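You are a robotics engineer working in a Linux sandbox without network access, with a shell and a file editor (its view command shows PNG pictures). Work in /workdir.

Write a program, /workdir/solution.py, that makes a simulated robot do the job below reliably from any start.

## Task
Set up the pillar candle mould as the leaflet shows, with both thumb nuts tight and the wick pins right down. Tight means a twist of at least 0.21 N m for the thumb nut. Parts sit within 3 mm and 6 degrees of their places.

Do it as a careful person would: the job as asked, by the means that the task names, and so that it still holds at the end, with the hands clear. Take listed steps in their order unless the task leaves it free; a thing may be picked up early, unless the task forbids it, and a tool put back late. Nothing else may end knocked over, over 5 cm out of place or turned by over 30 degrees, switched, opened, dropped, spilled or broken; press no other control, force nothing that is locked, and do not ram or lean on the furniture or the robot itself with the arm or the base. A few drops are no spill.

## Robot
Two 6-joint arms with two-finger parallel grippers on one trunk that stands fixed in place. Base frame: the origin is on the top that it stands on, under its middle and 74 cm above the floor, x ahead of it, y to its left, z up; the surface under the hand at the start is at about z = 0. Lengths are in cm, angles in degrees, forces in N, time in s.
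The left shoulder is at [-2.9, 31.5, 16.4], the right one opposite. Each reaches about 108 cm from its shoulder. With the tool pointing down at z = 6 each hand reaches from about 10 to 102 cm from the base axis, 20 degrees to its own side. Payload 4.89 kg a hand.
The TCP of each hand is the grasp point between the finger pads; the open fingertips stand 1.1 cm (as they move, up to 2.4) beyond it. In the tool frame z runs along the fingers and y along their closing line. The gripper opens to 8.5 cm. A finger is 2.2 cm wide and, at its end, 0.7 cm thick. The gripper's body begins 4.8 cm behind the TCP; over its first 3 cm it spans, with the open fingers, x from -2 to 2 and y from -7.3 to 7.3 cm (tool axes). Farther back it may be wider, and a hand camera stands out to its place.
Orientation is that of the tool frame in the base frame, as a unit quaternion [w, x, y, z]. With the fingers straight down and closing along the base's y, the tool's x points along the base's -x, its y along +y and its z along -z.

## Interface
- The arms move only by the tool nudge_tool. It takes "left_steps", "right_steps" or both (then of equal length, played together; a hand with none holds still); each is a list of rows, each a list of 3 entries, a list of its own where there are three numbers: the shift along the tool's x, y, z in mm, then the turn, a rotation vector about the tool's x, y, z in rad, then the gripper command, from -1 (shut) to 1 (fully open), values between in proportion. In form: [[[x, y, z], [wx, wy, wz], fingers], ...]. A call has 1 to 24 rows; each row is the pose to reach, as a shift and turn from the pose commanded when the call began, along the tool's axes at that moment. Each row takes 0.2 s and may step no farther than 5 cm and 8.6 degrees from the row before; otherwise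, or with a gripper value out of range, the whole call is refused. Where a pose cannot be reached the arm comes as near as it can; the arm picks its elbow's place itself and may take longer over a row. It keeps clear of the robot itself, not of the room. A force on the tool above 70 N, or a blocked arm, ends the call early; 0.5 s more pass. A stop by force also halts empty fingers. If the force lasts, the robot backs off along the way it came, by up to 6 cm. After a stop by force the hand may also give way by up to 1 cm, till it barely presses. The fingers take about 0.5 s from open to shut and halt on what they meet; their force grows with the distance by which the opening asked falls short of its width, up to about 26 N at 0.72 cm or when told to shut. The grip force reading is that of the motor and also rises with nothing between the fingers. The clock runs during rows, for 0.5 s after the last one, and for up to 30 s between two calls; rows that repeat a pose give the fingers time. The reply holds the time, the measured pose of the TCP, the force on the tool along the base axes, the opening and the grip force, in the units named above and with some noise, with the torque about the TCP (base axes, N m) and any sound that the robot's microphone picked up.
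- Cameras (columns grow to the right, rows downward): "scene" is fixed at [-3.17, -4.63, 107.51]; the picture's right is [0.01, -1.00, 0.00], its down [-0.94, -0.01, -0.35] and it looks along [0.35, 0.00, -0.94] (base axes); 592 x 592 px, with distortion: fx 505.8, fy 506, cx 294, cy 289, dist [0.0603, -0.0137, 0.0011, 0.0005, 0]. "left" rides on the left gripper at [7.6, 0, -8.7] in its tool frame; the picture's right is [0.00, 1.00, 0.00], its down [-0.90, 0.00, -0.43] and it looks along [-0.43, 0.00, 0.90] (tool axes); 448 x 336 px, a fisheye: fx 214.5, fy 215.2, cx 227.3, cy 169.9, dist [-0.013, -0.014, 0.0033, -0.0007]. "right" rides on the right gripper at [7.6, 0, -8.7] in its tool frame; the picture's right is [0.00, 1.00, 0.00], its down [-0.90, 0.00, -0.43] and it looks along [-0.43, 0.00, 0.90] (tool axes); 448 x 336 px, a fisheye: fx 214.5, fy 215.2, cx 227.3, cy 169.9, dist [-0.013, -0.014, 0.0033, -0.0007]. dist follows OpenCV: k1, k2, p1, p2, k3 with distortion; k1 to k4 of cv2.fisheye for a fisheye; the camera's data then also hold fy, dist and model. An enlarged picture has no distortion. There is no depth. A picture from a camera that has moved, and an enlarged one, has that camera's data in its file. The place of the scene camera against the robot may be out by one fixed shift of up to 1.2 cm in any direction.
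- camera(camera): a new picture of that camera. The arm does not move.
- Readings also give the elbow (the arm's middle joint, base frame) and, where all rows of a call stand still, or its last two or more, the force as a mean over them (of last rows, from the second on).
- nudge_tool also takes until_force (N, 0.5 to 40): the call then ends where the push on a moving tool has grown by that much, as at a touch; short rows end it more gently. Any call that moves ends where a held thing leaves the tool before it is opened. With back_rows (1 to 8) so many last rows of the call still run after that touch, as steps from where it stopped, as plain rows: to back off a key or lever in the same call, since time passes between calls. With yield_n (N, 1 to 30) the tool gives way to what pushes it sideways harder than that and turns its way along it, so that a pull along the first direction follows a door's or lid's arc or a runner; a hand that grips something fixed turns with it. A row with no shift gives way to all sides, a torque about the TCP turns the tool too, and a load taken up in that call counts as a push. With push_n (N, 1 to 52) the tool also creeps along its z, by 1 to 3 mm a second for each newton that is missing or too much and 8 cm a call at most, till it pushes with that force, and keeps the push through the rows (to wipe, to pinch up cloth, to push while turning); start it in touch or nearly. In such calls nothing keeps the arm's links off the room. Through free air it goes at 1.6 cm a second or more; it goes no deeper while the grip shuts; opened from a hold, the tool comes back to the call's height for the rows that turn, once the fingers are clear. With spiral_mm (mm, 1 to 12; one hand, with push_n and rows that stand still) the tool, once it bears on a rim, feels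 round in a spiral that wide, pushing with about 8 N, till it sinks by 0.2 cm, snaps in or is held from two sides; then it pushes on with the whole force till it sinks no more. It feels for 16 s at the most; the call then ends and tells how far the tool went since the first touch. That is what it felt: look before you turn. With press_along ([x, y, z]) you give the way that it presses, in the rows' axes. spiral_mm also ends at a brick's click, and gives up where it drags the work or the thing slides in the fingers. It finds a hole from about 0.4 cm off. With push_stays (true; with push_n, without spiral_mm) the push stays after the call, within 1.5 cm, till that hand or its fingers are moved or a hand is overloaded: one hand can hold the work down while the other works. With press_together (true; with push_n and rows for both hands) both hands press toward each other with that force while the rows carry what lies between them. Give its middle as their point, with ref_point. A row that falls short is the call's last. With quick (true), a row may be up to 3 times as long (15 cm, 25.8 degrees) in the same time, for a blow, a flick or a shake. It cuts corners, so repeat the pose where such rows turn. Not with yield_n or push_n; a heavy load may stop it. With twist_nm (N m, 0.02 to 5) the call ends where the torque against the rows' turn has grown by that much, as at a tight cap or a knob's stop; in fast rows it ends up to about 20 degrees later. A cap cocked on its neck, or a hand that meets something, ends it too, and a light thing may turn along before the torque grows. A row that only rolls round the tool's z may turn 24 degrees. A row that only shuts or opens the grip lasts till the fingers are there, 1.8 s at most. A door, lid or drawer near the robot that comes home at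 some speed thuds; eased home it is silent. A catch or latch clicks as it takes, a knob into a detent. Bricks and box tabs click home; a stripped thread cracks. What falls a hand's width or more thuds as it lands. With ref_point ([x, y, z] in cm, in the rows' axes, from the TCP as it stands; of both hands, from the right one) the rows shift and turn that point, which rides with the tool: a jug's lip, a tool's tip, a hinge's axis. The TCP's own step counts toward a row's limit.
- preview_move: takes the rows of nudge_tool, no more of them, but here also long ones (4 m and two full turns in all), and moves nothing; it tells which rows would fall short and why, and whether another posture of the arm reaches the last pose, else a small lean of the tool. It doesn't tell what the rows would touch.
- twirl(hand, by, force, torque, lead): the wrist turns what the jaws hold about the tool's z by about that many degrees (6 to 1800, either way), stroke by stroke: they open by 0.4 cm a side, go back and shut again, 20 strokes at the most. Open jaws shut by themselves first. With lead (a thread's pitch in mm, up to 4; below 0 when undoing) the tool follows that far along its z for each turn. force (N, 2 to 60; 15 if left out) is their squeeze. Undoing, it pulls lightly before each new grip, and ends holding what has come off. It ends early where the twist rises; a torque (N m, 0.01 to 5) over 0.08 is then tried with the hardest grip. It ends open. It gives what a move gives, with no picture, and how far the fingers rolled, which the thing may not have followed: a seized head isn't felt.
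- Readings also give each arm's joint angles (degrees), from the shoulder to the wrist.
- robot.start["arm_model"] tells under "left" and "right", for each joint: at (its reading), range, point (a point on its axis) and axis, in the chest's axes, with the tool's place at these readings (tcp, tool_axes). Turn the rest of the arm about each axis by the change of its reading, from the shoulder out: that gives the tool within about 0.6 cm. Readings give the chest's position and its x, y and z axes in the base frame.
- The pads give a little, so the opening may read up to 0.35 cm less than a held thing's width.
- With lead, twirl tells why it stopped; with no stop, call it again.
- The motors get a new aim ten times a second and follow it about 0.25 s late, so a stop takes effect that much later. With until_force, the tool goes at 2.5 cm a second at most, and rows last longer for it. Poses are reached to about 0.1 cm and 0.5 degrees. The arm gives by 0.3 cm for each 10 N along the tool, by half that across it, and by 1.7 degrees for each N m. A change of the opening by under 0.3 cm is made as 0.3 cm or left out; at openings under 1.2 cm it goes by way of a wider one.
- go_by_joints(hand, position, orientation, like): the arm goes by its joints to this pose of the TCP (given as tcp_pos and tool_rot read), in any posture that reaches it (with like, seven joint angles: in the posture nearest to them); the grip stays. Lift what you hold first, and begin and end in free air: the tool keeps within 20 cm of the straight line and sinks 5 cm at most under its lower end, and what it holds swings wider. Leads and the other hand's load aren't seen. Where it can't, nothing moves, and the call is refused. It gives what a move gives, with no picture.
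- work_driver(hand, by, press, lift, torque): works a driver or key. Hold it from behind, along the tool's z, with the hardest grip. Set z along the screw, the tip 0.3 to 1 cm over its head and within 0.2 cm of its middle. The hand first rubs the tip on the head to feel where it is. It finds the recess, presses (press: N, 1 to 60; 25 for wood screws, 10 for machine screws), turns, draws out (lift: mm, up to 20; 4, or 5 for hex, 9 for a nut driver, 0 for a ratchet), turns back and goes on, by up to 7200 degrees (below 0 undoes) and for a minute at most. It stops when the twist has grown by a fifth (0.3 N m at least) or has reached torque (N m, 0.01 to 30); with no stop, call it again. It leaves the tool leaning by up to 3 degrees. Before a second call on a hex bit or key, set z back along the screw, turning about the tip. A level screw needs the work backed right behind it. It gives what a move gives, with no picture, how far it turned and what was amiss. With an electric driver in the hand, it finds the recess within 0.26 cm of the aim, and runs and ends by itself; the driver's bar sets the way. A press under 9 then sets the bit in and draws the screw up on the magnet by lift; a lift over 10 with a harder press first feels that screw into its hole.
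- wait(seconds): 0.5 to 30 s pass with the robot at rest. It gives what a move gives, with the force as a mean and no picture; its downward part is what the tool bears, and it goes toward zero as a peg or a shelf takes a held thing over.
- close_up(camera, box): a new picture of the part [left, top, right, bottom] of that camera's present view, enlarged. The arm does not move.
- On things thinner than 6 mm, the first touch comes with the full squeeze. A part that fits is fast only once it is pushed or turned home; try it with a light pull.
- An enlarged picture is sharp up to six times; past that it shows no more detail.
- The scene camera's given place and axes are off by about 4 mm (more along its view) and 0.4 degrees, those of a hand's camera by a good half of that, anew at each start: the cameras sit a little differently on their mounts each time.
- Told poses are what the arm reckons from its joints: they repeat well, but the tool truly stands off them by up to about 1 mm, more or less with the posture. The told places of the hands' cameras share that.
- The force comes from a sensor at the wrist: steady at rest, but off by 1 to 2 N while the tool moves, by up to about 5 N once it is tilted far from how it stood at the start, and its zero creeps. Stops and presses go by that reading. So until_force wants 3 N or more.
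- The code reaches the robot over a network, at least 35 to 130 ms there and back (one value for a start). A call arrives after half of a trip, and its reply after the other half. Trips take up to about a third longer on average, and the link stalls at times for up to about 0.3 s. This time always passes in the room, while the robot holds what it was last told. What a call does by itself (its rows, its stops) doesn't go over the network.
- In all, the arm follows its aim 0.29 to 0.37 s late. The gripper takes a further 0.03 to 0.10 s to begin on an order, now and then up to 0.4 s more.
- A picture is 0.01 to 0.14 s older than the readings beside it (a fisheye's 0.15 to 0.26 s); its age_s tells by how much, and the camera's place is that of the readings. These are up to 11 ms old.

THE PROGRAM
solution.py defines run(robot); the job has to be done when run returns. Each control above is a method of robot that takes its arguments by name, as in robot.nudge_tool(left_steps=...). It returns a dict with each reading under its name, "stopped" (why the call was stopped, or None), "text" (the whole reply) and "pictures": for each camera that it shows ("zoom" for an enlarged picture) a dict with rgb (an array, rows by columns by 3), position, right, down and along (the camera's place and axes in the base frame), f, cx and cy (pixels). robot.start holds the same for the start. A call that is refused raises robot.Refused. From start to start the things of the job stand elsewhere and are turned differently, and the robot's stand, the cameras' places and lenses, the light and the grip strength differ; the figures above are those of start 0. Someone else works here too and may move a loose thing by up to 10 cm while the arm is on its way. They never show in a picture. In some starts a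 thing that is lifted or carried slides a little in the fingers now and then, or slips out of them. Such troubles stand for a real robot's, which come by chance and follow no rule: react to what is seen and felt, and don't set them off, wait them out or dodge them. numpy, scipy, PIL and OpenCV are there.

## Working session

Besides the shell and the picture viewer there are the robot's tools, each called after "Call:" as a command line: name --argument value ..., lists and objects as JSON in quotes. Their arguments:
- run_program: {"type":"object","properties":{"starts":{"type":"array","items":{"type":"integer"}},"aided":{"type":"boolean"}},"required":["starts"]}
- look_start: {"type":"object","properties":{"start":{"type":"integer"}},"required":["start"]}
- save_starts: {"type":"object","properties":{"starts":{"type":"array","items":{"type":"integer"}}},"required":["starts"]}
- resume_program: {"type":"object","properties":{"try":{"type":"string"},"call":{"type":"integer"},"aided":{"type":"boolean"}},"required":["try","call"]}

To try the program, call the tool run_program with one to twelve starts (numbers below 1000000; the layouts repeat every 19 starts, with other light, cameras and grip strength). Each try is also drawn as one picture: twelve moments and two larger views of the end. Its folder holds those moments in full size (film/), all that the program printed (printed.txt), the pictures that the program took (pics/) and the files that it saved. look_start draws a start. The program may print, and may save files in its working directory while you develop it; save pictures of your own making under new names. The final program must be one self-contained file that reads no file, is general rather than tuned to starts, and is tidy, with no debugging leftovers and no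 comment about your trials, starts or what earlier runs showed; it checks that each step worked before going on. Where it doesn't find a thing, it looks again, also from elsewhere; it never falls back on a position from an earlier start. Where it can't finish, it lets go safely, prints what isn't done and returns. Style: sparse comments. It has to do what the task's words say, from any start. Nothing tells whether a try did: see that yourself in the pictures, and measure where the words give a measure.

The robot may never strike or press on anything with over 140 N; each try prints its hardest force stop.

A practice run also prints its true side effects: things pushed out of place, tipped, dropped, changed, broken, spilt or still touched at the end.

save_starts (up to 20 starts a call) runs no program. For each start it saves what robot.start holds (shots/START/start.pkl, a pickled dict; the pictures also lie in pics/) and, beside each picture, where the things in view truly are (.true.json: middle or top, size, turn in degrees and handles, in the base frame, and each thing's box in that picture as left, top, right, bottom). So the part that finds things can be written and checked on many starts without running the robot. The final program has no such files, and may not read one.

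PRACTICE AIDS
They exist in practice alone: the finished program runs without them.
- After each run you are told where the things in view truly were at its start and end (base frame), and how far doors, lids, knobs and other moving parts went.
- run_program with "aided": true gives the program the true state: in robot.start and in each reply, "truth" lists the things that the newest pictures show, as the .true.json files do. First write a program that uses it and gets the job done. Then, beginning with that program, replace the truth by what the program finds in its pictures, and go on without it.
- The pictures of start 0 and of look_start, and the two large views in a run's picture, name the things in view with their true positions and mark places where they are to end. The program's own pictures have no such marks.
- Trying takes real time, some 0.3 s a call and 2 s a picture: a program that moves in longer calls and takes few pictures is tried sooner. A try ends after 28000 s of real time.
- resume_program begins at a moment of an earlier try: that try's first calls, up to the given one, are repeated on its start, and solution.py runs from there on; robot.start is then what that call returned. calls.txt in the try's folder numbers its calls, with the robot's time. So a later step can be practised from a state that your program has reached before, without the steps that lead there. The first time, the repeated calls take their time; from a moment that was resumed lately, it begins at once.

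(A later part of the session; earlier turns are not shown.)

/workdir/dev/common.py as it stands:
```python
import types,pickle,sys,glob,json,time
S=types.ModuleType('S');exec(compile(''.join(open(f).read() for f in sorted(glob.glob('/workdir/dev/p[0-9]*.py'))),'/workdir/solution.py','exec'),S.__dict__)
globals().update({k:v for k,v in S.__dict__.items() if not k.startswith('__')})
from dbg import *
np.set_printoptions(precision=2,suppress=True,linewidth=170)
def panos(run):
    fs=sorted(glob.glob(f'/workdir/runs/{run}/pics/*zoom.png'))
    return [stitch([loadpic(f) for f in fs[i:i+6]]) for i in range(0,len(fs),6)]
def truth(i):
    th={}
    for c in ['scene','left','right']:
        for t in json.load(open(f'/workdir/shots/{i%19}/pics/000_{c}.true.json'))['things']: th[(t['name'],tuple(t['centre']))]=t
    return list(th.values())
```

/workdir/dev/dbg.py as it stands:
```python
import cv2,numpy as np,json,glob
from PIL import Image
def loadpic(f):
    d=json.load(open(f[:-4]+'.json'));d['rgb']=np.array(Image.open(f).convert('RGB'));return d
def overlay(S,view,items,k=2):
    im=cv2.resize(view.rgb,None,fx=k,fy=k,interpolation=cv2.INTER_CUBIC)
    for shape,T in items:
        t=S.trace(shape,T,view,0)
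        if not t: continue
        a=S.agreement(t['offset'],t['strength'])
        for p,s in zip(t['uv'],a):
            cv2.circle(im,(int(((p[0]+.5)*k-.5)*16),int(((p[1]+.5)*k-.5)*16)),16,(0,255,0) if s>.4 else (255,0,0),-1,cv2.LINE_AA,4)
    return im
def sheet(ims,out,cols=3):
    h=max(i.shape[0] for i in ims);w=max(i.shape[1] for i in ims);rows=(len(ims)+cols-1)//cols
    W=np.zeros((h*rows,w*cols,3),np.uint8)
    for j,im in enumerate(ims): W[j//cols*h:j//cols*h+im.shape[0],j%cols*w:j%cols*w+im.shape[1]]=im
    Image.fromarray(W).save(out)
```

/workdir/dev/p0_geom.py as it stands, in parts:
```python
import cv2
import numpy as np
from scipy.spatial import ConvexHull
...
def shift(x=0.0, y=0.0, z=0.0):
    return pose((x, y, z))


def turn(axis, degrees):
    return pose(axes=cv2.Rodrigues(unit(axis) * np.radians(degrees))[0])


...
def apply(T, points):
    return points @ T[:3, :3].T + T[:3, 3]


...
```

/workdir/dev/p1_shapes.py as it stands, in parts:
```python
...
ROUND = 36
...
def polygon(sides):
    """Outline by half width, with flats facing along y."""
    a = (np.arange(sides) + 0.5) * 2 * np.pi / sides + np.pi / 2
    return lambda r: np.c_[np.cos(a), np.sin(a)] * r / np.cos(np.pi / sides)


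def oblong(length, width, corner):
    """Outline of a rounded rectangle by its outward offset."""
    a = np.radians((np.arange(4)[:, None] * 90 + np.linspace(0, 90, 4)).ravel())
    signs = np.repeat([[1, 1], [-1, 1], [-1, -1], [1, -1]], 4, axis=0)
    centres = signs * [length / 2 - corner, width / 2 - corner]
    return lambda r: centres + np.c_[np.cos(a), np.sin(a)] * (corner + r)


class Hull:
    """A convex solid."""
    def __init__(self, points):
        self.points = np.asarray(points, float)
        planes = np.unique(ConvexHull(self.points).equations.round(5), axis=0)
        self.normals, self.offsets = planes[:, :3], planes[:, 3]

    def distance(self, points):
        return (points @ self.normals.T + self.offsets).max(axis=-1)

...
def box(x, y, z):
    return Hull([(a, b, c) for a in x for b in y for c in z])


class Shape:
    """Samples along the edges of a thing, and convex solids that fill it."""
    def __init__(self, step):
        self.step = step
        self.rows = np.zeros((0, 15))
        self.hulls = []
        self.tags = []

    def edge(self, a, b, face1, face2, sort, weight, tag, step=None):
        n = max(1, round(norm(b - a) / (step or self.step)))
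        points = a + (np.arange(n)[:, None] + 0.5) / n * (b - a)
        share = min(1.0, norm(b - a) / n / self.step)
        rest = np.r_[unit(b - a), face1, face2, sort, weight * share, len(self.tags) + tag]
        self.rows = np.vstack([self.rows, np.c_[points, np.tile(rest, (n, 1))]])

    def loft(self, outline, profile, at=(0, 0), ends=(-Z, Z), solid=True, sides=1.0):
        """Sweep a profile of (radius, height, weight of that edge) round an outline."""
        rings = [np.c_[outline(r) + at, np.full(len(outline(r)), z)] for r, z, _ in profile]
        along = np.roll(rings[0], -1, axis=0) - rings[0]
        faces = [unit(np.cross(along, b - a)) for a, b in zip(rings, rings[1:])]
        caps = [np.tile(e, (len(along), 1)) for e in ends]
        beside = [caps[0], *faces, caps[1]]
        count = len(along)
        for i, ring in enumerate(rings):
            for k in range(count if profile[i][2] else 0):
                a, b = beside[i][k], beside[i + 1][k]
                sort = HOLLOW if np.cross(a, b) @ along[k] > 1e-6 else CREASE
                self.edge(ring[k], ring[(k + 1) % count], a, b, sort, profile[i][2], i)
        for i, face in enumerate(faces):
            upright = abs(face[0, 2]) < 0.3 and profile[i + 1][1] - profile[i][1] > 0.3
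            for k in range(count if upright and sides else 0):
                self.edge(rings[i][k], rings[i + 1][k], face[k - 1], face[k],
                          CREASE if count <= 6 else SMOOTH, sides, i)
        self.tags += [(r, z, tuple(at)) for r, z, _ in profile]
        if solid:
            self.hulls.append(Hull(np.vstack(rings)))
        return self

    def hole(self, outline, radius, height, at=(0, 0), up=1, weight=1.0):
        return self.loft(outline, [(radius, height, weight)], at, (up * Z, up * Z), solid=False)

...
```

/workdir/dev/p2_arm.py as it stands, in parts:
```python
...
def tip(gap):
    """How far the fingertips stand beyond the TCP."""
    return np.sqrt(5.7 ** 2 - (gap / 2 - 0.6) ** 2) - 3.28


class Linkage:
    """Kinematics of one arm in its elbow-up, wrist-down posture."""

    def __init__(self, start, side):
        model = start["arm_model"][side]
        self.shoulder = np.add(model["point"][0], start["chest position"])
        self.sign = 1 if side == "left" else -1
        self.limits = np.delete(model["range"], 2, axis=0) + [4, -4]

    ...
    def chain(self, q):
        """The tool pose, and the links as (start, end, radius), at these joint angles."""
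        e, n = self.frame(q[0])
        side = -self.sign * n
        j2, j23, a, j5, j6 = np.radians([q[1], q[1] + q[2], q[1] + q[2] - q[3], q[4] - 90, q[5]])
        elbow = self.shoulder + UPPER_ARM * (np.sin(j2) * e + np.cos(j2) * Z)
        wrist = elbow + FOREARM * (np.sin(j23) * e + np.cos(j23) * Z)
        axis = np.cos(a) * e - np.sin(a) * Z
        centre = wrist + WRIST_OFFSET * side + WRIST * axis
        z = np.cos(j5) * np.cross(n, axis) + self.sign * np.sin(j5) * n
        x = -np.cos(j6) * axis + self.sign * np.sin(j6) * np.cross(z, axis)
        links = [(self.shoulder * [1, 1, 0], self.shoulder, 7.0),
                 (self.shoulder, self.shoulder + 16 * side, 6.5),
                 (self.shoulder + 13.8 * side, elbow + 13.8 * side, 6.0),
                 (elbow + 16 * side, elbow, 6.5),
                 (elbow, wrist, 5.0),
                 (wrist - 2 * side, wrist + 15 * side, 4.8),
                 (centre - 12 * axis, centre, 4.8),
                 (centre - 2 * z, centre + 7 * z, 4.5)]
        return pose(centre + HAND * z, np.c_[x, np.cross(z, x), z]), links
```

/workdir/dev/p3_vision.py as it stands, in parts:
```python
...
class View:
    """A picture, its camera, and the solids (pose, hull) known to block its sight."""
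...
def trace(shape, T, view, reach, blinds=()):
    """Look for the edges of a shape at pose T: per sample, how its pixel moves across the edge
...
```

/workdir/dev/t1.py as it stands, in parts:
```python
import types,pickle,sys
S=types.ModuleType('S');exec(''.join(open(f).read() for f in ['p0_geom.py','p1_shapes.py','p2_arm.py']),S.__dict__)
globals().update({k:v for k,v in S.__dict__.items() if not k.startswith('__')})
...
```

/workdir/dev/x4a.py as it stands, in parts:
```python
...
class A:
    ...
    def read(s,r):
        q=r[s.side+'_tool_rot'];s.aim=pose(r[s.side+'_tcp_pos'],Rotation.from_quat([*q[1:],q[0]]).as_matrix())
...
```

View /workdir/start0/pics/000_scene.png

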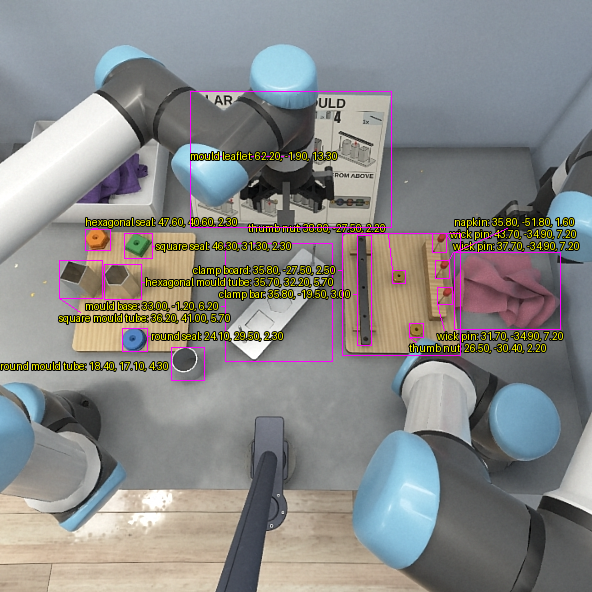

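View /workdir/runs/008_start9/film.png

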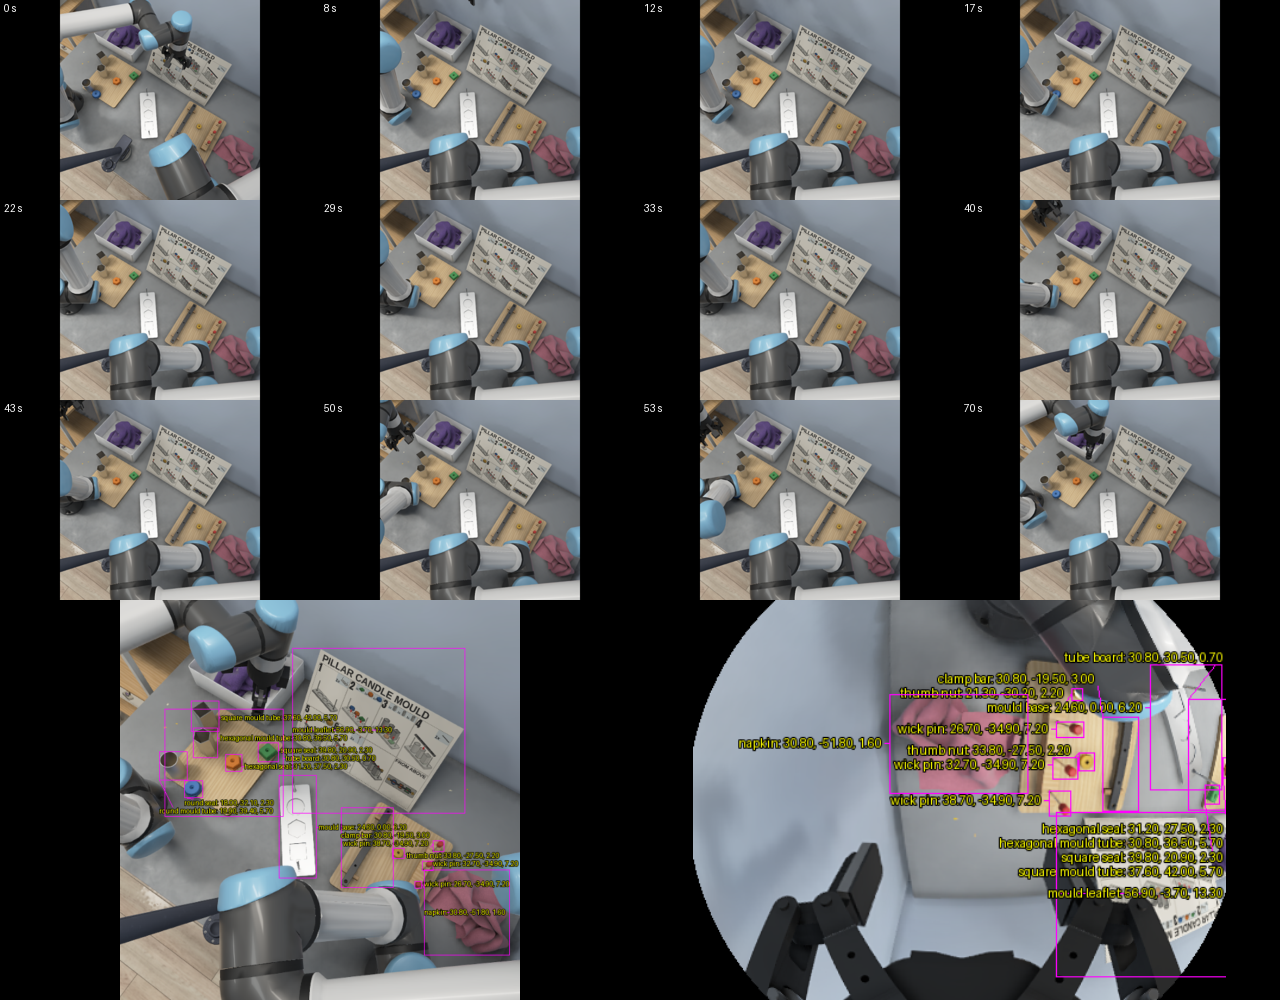

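```bash
cd /workdir; cat runs/008_start9/printed.txt | head -50; cut -c1-220 runs/008_start9/calls.txt | grep -i -E "stop|block" | head; python3 -c "
import pickle
s=pickle.load(open('shots/0/start.pkl','rb'))
print(s.keys()); print(s['arm_model'])
"
```

```text
STOP stopped in row 11 (left hand): the force on the tool passed its limit at 70 N (the readings are from after the stop); the commanded pose is now the measured one
STOP stopped in row 3 (left hand): the force on the tool passed its limit at 78 N (the readings are from after the stop); the commanded pose is now the measured one
STOP stopped in row 3 (left hand): the force on the tool passed its limit at 74 N (the readings are from after the stop); the commanded pose is now the measured one
STOP stopped in row 3 (left hand): the force on the tool passed its limit at 70 N (the readings are from after the stop); the commanded pose is now the measured one
STOP stopped in row 3 (left hand): the force on the tool passed its limit at 70 N (the readings are from after the stop); the commanded pose is now the measured one
STOP stopped in row 3 (left hand): the force on the tool passed its limit at 84 N (the readings are from after the stop); the commanded pose is now the measured one
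STOP stopped in row 3 (left hand): the force on the tool passed its limit at 70 N (the readings are from after the stop); the commanded pose is now the measured one
STOP stopped in row 3 (left hand): the force on the tool passed its limit at 70 N (the readings are from after the stop); the commanded pose is now the measured one
STOP stopped in row 4 (left hand): the force on the tool passed its limit at 70 N (the readings are from after the stop); the commanded pose is now the measured one
STOP stopped in row 4 (left hand): the force on the tool passed its limit at 70 N (the readings are from after the stop); the commanded pose is now the measured one
STOP stopped in row 7 (left hand): the arm was blocked (forearm on something outside); the commanded pose is now the measured one
STOP stopped in row 3 (left hand): the arm was blocked (forearm on something outside); the commanded pose is now the measured one
free at j2 20 [19.  37.3  5.7] (array([19. , 37.3,  5.7]), 0)
STOP stopped in row 4 (left hand): the force on the tool passed its limit at 70 N (the readings are from after the stop); the commanded pose is now the measured one
STOP stopped in row 1 (left hand): the arm was blocked (upper arm on something outside); the commanded pose is now the measured one
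moved at j1,j2 -40 0 [19.  37.3  5.7] (array([19.1, 37.3,  5.7]), 0)
moved at j1,j2 -40 -20 [19.1 37.3  5.7] (array([19.5, 38.3,  5.7]), 0)
moved at j1,j2 -45 -40 [19.5 38.3  5.7] (array([19.9, 39.4,  5.7]), 0)
[ 0.048 -0.097  0.07  -0.002 -0.001 -0.002] [ 7.55  0.09 -8.78] [-0.431 -0.001  0.902]
[ 0.048 -0.097  0.07  -0.002 -0.001 -0.002] [ 7.55  0.09 -8.77] [-0.431 -0.001  0.902]
[ 0.048 -0.097  0.07  -0.002 -0.001 -0.002] [ 7.55  0.09 -8.77] [-0.431 -0.001  0.902]
[ 0.048 -0.097  0.07  -0.002 -0.001 -0.002] [ 7.55  0.09 -8.77] [-0.431 -0.001  0.902]
[ 0.076  0.009  0.01  -0.003 -0.001  0.003] [ 7.64  0.02 -8.76] [-0.431  0.     0.902]
[ 0.076  0.009  0.01  -0.003 -0.001  0.003] [ 7.64  0.02 -8.76] [-0.431  0.     0.902]
[ 0.076  0.009  0.01  -0.003 -0.001  0.003] [ 7.64  0.02 -8.76] [-0.431  0.     0.902]
[ 0.076  0.009  0.01  -0.003 -0.001  0.003] [ 7.64  0.02 -8.76] [-0.431  0.     0.902]
dict_keys(['stopped', 'text', 't', 'left_tcp_pos', 'left_tool_rot', 'left_contact_force', 'left_ft_torque', 'left_finger_gap', 'left_finger_force', 'left_joint angles', 'left_elbow', 'right_tcp_pos', 'right_tool_rot', 'right_contact_force', 'right_ft_torque', 'right_finger_gap', 'right_finger_force', 'right_joint angles', 'right_elbow', 'chest position', 'chest axes', 'pictures', 'arm_model'])
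{'left': {'at': [40.23, 6.68, 0.0, 84.54, 91.24, 89.94, 40.28], 'range': [[-170.0, 170.0], [-95.0, 112.0], [0.0, 0.0], [2.0, 164.0], [-66.0, 273.0], [-170.0, 170.0], [-175.0, 175.0]], 'point': [[6.0, 42.0, 0.0], [-2.91, 31.46, 0.0], [-2.91, 31.46, 0.0], [9.32, 38.27, 42.22], [39.24, 12.96, 41.38], [31.04, 3.27, 41.38], [38.67, -3.2, 31.39]], 'axis': [[0.0, 0.0, -1.0], [0.6459, 0.7635, 0.0], [0.0, 0.0, 0.0], [0.6459, 0.7635, 0.0], [-0.6459, -0.7635, 0.0], [0.7635, -0.6459, 0.0004], [0.0004, 0.0011, 1.0]], 'slides': [False, False, False, False, False, False, False], 'tcp': [38.66, -3.22, 17.18], 'tool_axes': [[-1.0, -0.0008, 0.0004], [-0.0008, 1.0, -0.0011], [-0.0004, -0.0011, -1.0]]}, 'right': {'at': [-30.95, -33.24, 0.0, 119.87, 86.67, 90.0, -30.95], 'range': [[-170.0, 170.0], [-95.0, 112.0], [0.0, 0.0], [2.0, 164.0], [-66.0, 273.0], [-170.0, 170.0], [-175.0, 175.0]], 'point': [[6.0, -42.0, 0.0], [13.1, -30.16, 0.0], [13.1, -30.16, 0.0], [-13.62, -29.42, 35.55], [19.94, -49.54, 37.85], [26.47, -38.65, 37.85], [35.05, -43.8, 27.86]], 'axis': [[0.0, 0.0, 1.0], [0.5143, 0.8576, 0.0], [0.0, 0.0, 0.0], [0.5143, 0.8576, 0.0], [-0.5143, -0.8576, 0.0], [-0.8576, 0.5143, -0.0006], [0.0005, -0.0004, -1.0]], 'slides': [False, False, False, False, False, False, False], 'tcp': [35.06, -43.8, 13.65], 'tool_axes': [[-1.0, 0.0, -0.0005], [0.0, 1.0, -0.0004], [0.0005, -0.0004, -1.0]]}}
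```

```bash
cd /workdir/dev; cat ../runs/008_start11/printed.txt | grep -v STOP | head -8; cat > /tmp/l.py <<'E'
import sys;sys.path.insert(0,'/workdir/dev')
from common import *
for i in range(19):
    th={t['name']:t for t in truth(i)}
    s=f'{i:2d} '
    for n,k in [('mould base','B'),('mould leaflet','L'),('laundry basket','K'),('tube board','T'),('clamp board','C'),('round mould tube','rt'),('round seal','rs')]:
        t=[v for m,v in th.items() if n in m or (k=='K' and 'basket' in m)]
        if t: t=t[0];s+=f"{k}({t['centre'][0]:.0f},{t['centre'][1]:.0f},{t['yaw']:.0f}) "
    print(s)
print({t['name']:t.get('size') for i in range(19) for t in truth(i)})
E
python3 /tmp/l.py; cat ../runs/007_start0/pics/*1_zoom.json | head -c 700
```

```text
free at j2 20 [18.1 30.7  4.3] (array([18.1, 30.7,  4.3]), 0)
moved at j1,j2 -30 0 [18.1 30.7  4.3] (array([18.5, 31.1,  4.3]), 0)
moved at j1,j2 -30 -20 [18.5 31.1  4.3] (array([18.8, 31.4,  4.3]), 0)
moved at j1,j2 -35 -40 [18.8 31.4  4.3] (array([19.5, 32.3,  4.3]), 0)
[-0.13   0.295 -0.06   0.004  0.    -0.   ] [ 7.57  0.07 -8.81] [-0.431  0.     0.902]
[-0.13   0.295 -0.06   0.004  0.    -0.   ] [ 7.57  0.07 -8.82] [-0.431  0.     0.902]
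[-0.13   0.295 -0.06   0.004  0.    -0.   ] [ 7.57  0.07 -8.82] [-0.431  0.     0.902]
[-0.13   0.295 -0.06   0.004  0.    -0.   ] [ 7.57  0.07 -8.82] [-0.431  0.     0.902]
 0 B(33,-1,141) L(62,-2,-91) C(36,-28,-90) rt(18,17,43) rs(24,30,164) 
 1 B(29,0,-140) L(57,1,-93) C(31,-27,-89) rt(15,18,144) rs(22,33,134) 
 2 B(32,-9,60) L(58,-8,-92) T(31,20,-90) C(31,-38,-90) rt(13,27,128) rs(14,14,-117) 
 3 B(25,-1,-166) K(59,42,-90) rt(22,39,-108) rs(15,24,80) 
 4 B(35,-4,-140) L(62,-8,-91) C(35,-32,-91) rt(19,37,-57) rs(17,26,-31) 
 5 B(28,0,-85) L(57,-6,-89) C(31,-28,-90) rt(19,40,-141) rs(16,26,-154) 
 6 B(34,17,-13) L(62,9,-90) T(36,40,-90) rt(18,46,12) rs(18,34,145) 
 7 B(25,-1,151) L(56,2,-90) C(31,-28,-90) rt(24,48,-179) rs(20,34,48) 
 8 B(26,-7,165) L(58,-8,-90) T(31,20,-90) rt(14,27,29) rs(27,12,-149) 
 9 B(25,0,-143) L(57,-4,-92) C(31,-28,-90) rt(19,37,80) rs(18,32,109) 
10 B(30,3,-159) L(57,4,-88) C(30,-21,-93) rt(14,24,57) rs(18,34,-170) 
11 B(32,-2,-96) L(62,-8,-91) C(36,-32,-90) rt(18,31,15) rs(22,19,-84) 
12 B(35,2,154) L(62,4,-90) C(35,-25,-87) rt(23,39,173) rs(17,27,-37) 
13 B(34,-1,8) L(61,-7,-93) C(34,-30,-89) rt(20,30,29) rs(18,16,-18) 
14 B(31,-4,-167) L(62,-4,-88) C(34,-29,-89) rt(17,30,-89) rs(20,20,-101) 
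15 B(37,-4,116) L(63,-3,-90) C(34,-32,-90) rt(16,30,-71) rs(26,25,-149) 
16 B(25,2,3) L(58,5,-88) C(31,-22,-90) rt(15,54,21) rs(16,32,56) 
17 B(29,-4,-170) L(62,-7,-89) C(36,-38,-90) rt(29,31,-3) rs(23,18,146) 
18 B(34,4,-176) L(63,-1,-91) C(33,-30,-80) rt(27,34,-175) rs(18,25,-83) 
{'mould base': [27.0, 9.0, 12.4], 'round seal': [5.0, 5.0, 1.8], 'round mould tube': [5.0, 5.0, 8.5], 'wick pin': [1.4, 1.4, 11.2], 'hexagonal seal': [5.3, 4.6, 1.8], 'hexagonal mould tube': [5.3, 4.6, 8.5], 'square seal': [4.4, 4.4, 1.8], 'square mould tube': [4.4, 4.4, 8.5], 'clamp bar': [25.6, 2.0, 0.8], 'thumb nut': [2.8, 2.8, 1.6], 'napkin': None, 'clamp board': [24.0, 28.0, 4.9], 'mould leaflet': [42.0, 19.3, 26.5], 'tube board': [24.0, 28.0, 1.4], 'purple t-shirt': None, 'laundry basket': [29.0, 22.0, 9.0]}
{"position": [32.4, -0.14, 41.81], "right": [-0.0016, 1.0, -0.0013], "down": [0.9026, 0.002, 0.4305], "along": [0.4305, -0.0005, -0.9026], "f": 501.5, "cx": 234.3, "cy": 105.1, "age_s": 0.205}{"position": [31.96, -15.43, 41.64], "right": [-1.0, 0.0012, -0.0036], "down": [-0.0004, 0.9048, 0.4259], "along": [0.0038, 0.4259, -0.9048], "f": 213.6, "cx": 457.9, "cy": 457.9, "age_s": 0.191}
```

```bash
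cd /workdir/dev; cat > /tmp/l2.py <<'E'
import sys;sys.path.insert(0,'/workdir/dev')
from common import *
P=panos('007_start5');Q=panos('007_start14')
sheet([cv2.resize(p['rgb'],None,fx=.62,fy=.62,interpolation=cv2.INTER_AREA) for p in [P[0],P[1],Q[1],Q[4]]],'/tmp/a.png',2)
print(P[0]['rgb'].shape)
E
python3 /tmp/l2.py
```

```text
(1196, 1196, 3)
```

View /tmp/a.png

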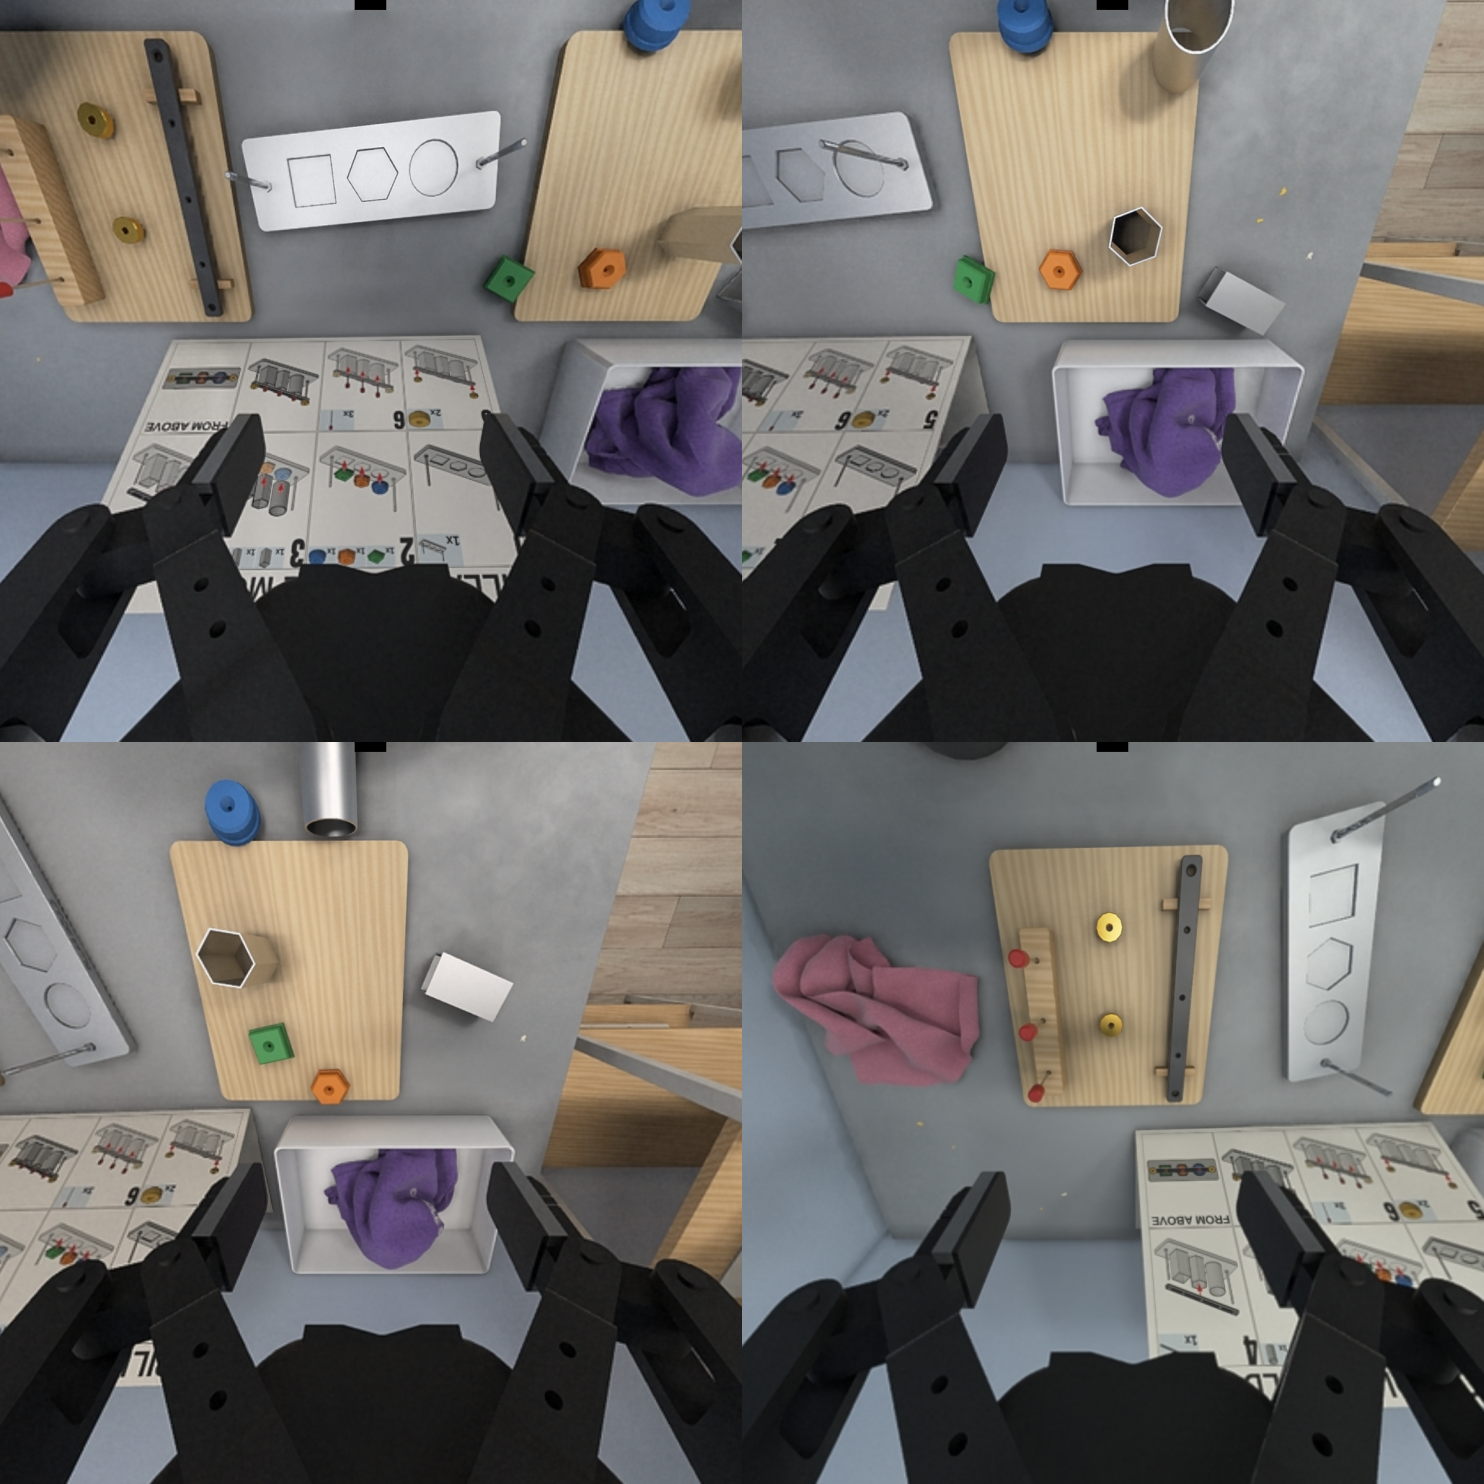

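```bash
cd /workdir/dev; python3 - <<'E'
s=open('p1_shapes.py').read()
s=s.replace("np.zeros((0, 15))","np.zeros((0, 14))").replace("        self.tags = []\n","")
s=s.replace("sort, weight, tag, step=None):","sort, weight):").replace("(step or self.step)","self.step").replace(", len(self.tags) + tag]","]")
s=s.replace("profile[i][2], i)","profile[i][2])").replace("sides, i)","sides)").replace("        self.tags += [(r, z, tuple(at)) for r, z, _ in profile]\n","")
s=s.replace("""        self.normals, self.offsets = planes[:, :3], planes[:, 3]
""","""        self.normals, self.offsets = planes[:, :3], planes[:, 3]
        low, high = self.points.min(0), self.points.max(0)
        self.centre, self.half = (low + high) / 2, (high - low) / 2
""")
open('p1_shapes.py','w').write(s)
s=open('p2_arm.py').read()
s=s.replace("(self.shoulder, self.shoulder + 16 * side, 6.5)","(self.shoulder, self.shoulder + 14 * side, 8.6)")
s=s.replace('''class Linkage:''','''@lru_cache(maxsize=None)
def hand(gap):
    """Boxes round the hand in the tool frame; the camera's come last."""
    t, h = tip(gap), gap / 2
    fingers = [box((-x, x), (s * y0, s * y1), z) for s in (-1, 1) for x, y0, y1, z in [
        (1.1, h, h + 0.7, (t - 3.8, t)),
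        (0.8, h + 0.7, h + 1.3, (t - 3.8, t - 0.65)),
        (1.4, h + 0.2, h + 3.3, (t - 5.8, t - 3.8)),
        (1.9, h + 0.2, 5.3 + h / 2, (-4.8, -3.0))]]
    return fingers + [box((-2, 2), (-7.3, 7.3), (-10, -4.8)),
                      box((-3.8, 3.8), (-3.8, 3.8), (-17, -10)),
                      box((-5.3, -3), (-2, 2), (-12, -8.2)),
                      box((3, 8), (-1.3, 1.3), (-14, -11)),
                      box((6.4, 9.9), (-1.5, 1.5), (-11.8, -8.4))]


class Linkage:''')
open('p2_arm.py','w').write(s)
s=open('p0_geom.py').read()
s=s.replace("import cv2\n","from functools import lru_cache\nfrom itertools import product\n\nimport cv2\n")
open('p0_geom.py','w').write(s)
E
cat > p4_parts.py <<'E'


# ---------------------------------------------------------------- the things

CIRCLE = polygon(ROUND)
MOULDS = [("round", ROUND, 2.5, 6.6), ("hexagonal", 6, 2.3, 0.0), ("square", 4, 2.2, -6.6)]
STUDS = (-11.6, 11.6)
BOARD, PLATE, RECESS, FLANGE, TUBE, BAR, NUT, PIN, STUD = 1.4, 1.6, 0.4, 0.4, 8.5, 0.8, 1.6, 11.2, 12.4
RIM = PLATE - RECESS + FLANGE + TUBE


class Thing:
    """A thing of known shape. Its origin is the middle of its foot, and z its upright axis."""

    def __init__(self, name, shape, fold, margin=0.25, solids=None, width=None, lows=(), flips=False):
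        self.name, self.shape, self.fold, self.margin = name, shape, fold, margin
        self.hulls = shape.hulls if solids is None else solids
        self.bounds = Hull(np.vstack([h.points for h in self.hulls]))
        self.width = width      # across the grip
        self.lows = lows        # heights on it that the fingertips may come down to
        self.twins = [turn(Z, 360 * k / fold) for k in range(fold)]
        if flips:
            self.twins += [shift(z=2 * self.bounds.centre[2]) @ turn(Y, 180) @ S for S in self.twins]
        self.pose = None

    @property
    def middle(self):
        return apply(self.pose, self.bounds.centre)

    def twin(self, T, like):
        """Of the poses that look the same as T, the one that is turned most like the other."""
        return max((T @ S for S in self.twins), key=lambda P: np.trace(P[:3, :3].T @ like[:3, :3]))


def make_base():
    outline = oblong(26.86, 8.88, 0.7)
    shape = Shape(0.3).loft(outline, [(0.07, 0, 0.5), (0.07, PLATE - 0.07, 0.5), (0, PLATE, 1)])
    plate = shape.hulls.pop()
    for _, sides, r, x in MOULDS:
        profile = [(r + 0.145, PLATE, 1), (r + 0.045, PLATE - 0.1, 1), (r + 0.045, PLATE - RECESS, 1)]
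        shape.loft(polygon(sides), profile, (x, 0), (Z, Z), solid=False)
    for x in STUDS:
        shape.loft(CIRCLE, [(0.28, PLATE + 0.6, 0), (0.28, STUD - 0.3, 0), (0.2, STUD, 1)], (x, 0))
    return Thing("mould base", shape, 1, 0.05, [plate, *shape.hulls])


def make_seal(name, sides, r):
    outline = polygon(sides)
    shape = Shape(0.15).loft(outline, [(r, 0, 0.5), (r, 0.42, 1)])
    shape.loft(outline, [(r - 0.24, 0.42, 0.5), (r - 0.24, 1.44, 1), (r - 0.44, 1.76, 1)], ends=(Z, Z))
    shape.hole(CIRCLE, 0.7, 1.76)
    return Thing(name + " seal", shape, sides, width=2 * r - 0.48, lows=[0.62])


def make_tube(name, sides, r):
    outline = polygon(sides)
    shape = Shape(0.21).loft(outline, [(r, 0, 1), (r, TUBE, 1)], sides=0.5)
    shape.hole(outline, r - 0.17, TUBE).hole(outline, r - 0.17, 0, up=-1)
    return Thing(name + " tube", shape, sides, width=2 * r, lows=[5.4], flips=True)


def make_bar():
    shape = Shape(0.2).loft(oblong(25.6, 2.0, 0.4), [(0, 0, 0.7), (0, BAR - 0.08, 0.7), (-0.08, BAR, 1)])
    for x, wide, narrow in [(x, 0.5, 0.36) for x in STUDS] + [(m[3], 0.34, 0.2) for m in MOULDS]:
        shape.loft(CIRCLE, [(wide, BAR, 3), (narrow, BAR - 0.14, 0)], (x, 0), (Z, Z), solid=False)
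    return Thing("clamp bar", shape, 2, 0.1, width=2.0, lows=[0.1])


def make_nut():
    shape = Shape(0.1).loft(CIRCLE, [(0.8, 0, 0.5), (0.8, 0.55, 0)], sides=0)
    shape.loft(polygon(12), [(1.37, 0.55, 1), (1.37, NUT - 0.08, 1), (1.29, NUT, 1)])
    return Thing("thumb nut", shape.hole(CIRCLE, 0.375, NUT), 12, width=2.74, lows=[0.45])


def make_pin():
    shape = Shape(0.1).loft(CIRCLE, [(0.15, 0, 0), (0.15, 9.43, 0)], sides=0.5)
    shape.loft(CIRCLE, [(0.7, 9.43, 1), (0.7, 10.97, 1), (0.51, PIN, 1)])
    return Thing("wick pin", shape, ROUND, width=1.4, lows=[9.75])


def make_board():
    shape = Shape(1.0).loft(oblong(28, 24, 1.2), [(0, 0, 0.5), (0, BOARD, 1)])
    return Thing("board", shape, 2, 0.1)


def make_leaflet():
    shape = Shape(1.0).loft(lambda r: np.array([[-1, -1], [1, -1], [1, 1], [-1, 1]]) * [r, 21],
                            [(9.65, 0, 1), (0.1, 26.5, 1)])
    return Thing("leaflet", shape, 2, 1.2)


def make_basket():
    shape = Shape(1.0).loft(oblong(22, 29, 1.5), [(-1.5, 0, 0.5), (0, 9, 1)])
    return Thing("basket", shape, 2, 1.0, [*shape.hulls, box((-9, 9), (-12, 12), (9, 13))])
E
cat > /tmp/l3.py <<'E'
import sys;sys.path.insert(0,'/workdir/dev')
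from common import *
P=panos('007_start3');th={t['name']:t for t in truth(3)};print(th.keys())
P5=panos('007_start5');t5={t['name']:t for t in truth(5)}
I=np.eye(4)
K=make_basket();L=make_leaflet();B=make_board()
k=th['laundry basket'];l=t5['mould leaflet'];c=t5['clamp board']
ims=[overlay(S,View(P[1],I),[(K.shape,shift(*k['centre'][:2])@turn(Z,k['yaw']+90))],1),overlay(S,View(P[3],I),[(K.shape,shift(*k['centre'][:2])@turn(Z,k['yaw']+90))],1)]
for j in (0,6): ims.append(overlay(S,View(P5[j],I),[(L.shape,shift(*l['centre'][:2])@turn(Z,l['yaw']+90)),(B.shape,shift(*c['centre'][:2])@turn(Z,c['yaw']+90))],1))
sheet([cv2.resize(i[:930],None,fx=.62,fy=.62,interpolation=cv2.INTER_AREA) for i in ims],'/tmp/a.png',2)
E
sed -i 's/,16,(0,255,0) if/,int(16*R),(0,255,0) if/; s/^def overlay(S,view,items,k=2):/def overlay(S,view,items,k=2,R=1.5):/' dbg.py; python3 /tmp/l3.py
```

```text
dict_keys(['mould base', 'round seal', 'round mould tube', 'wick pin', 'hexagonal seal', 'hexagonal mould tube', 'square seal', 'square mould tube', 'clamp bar', 'thumb nut', 'purple t-shirt', 'laundry basket', 'napkin'])
```

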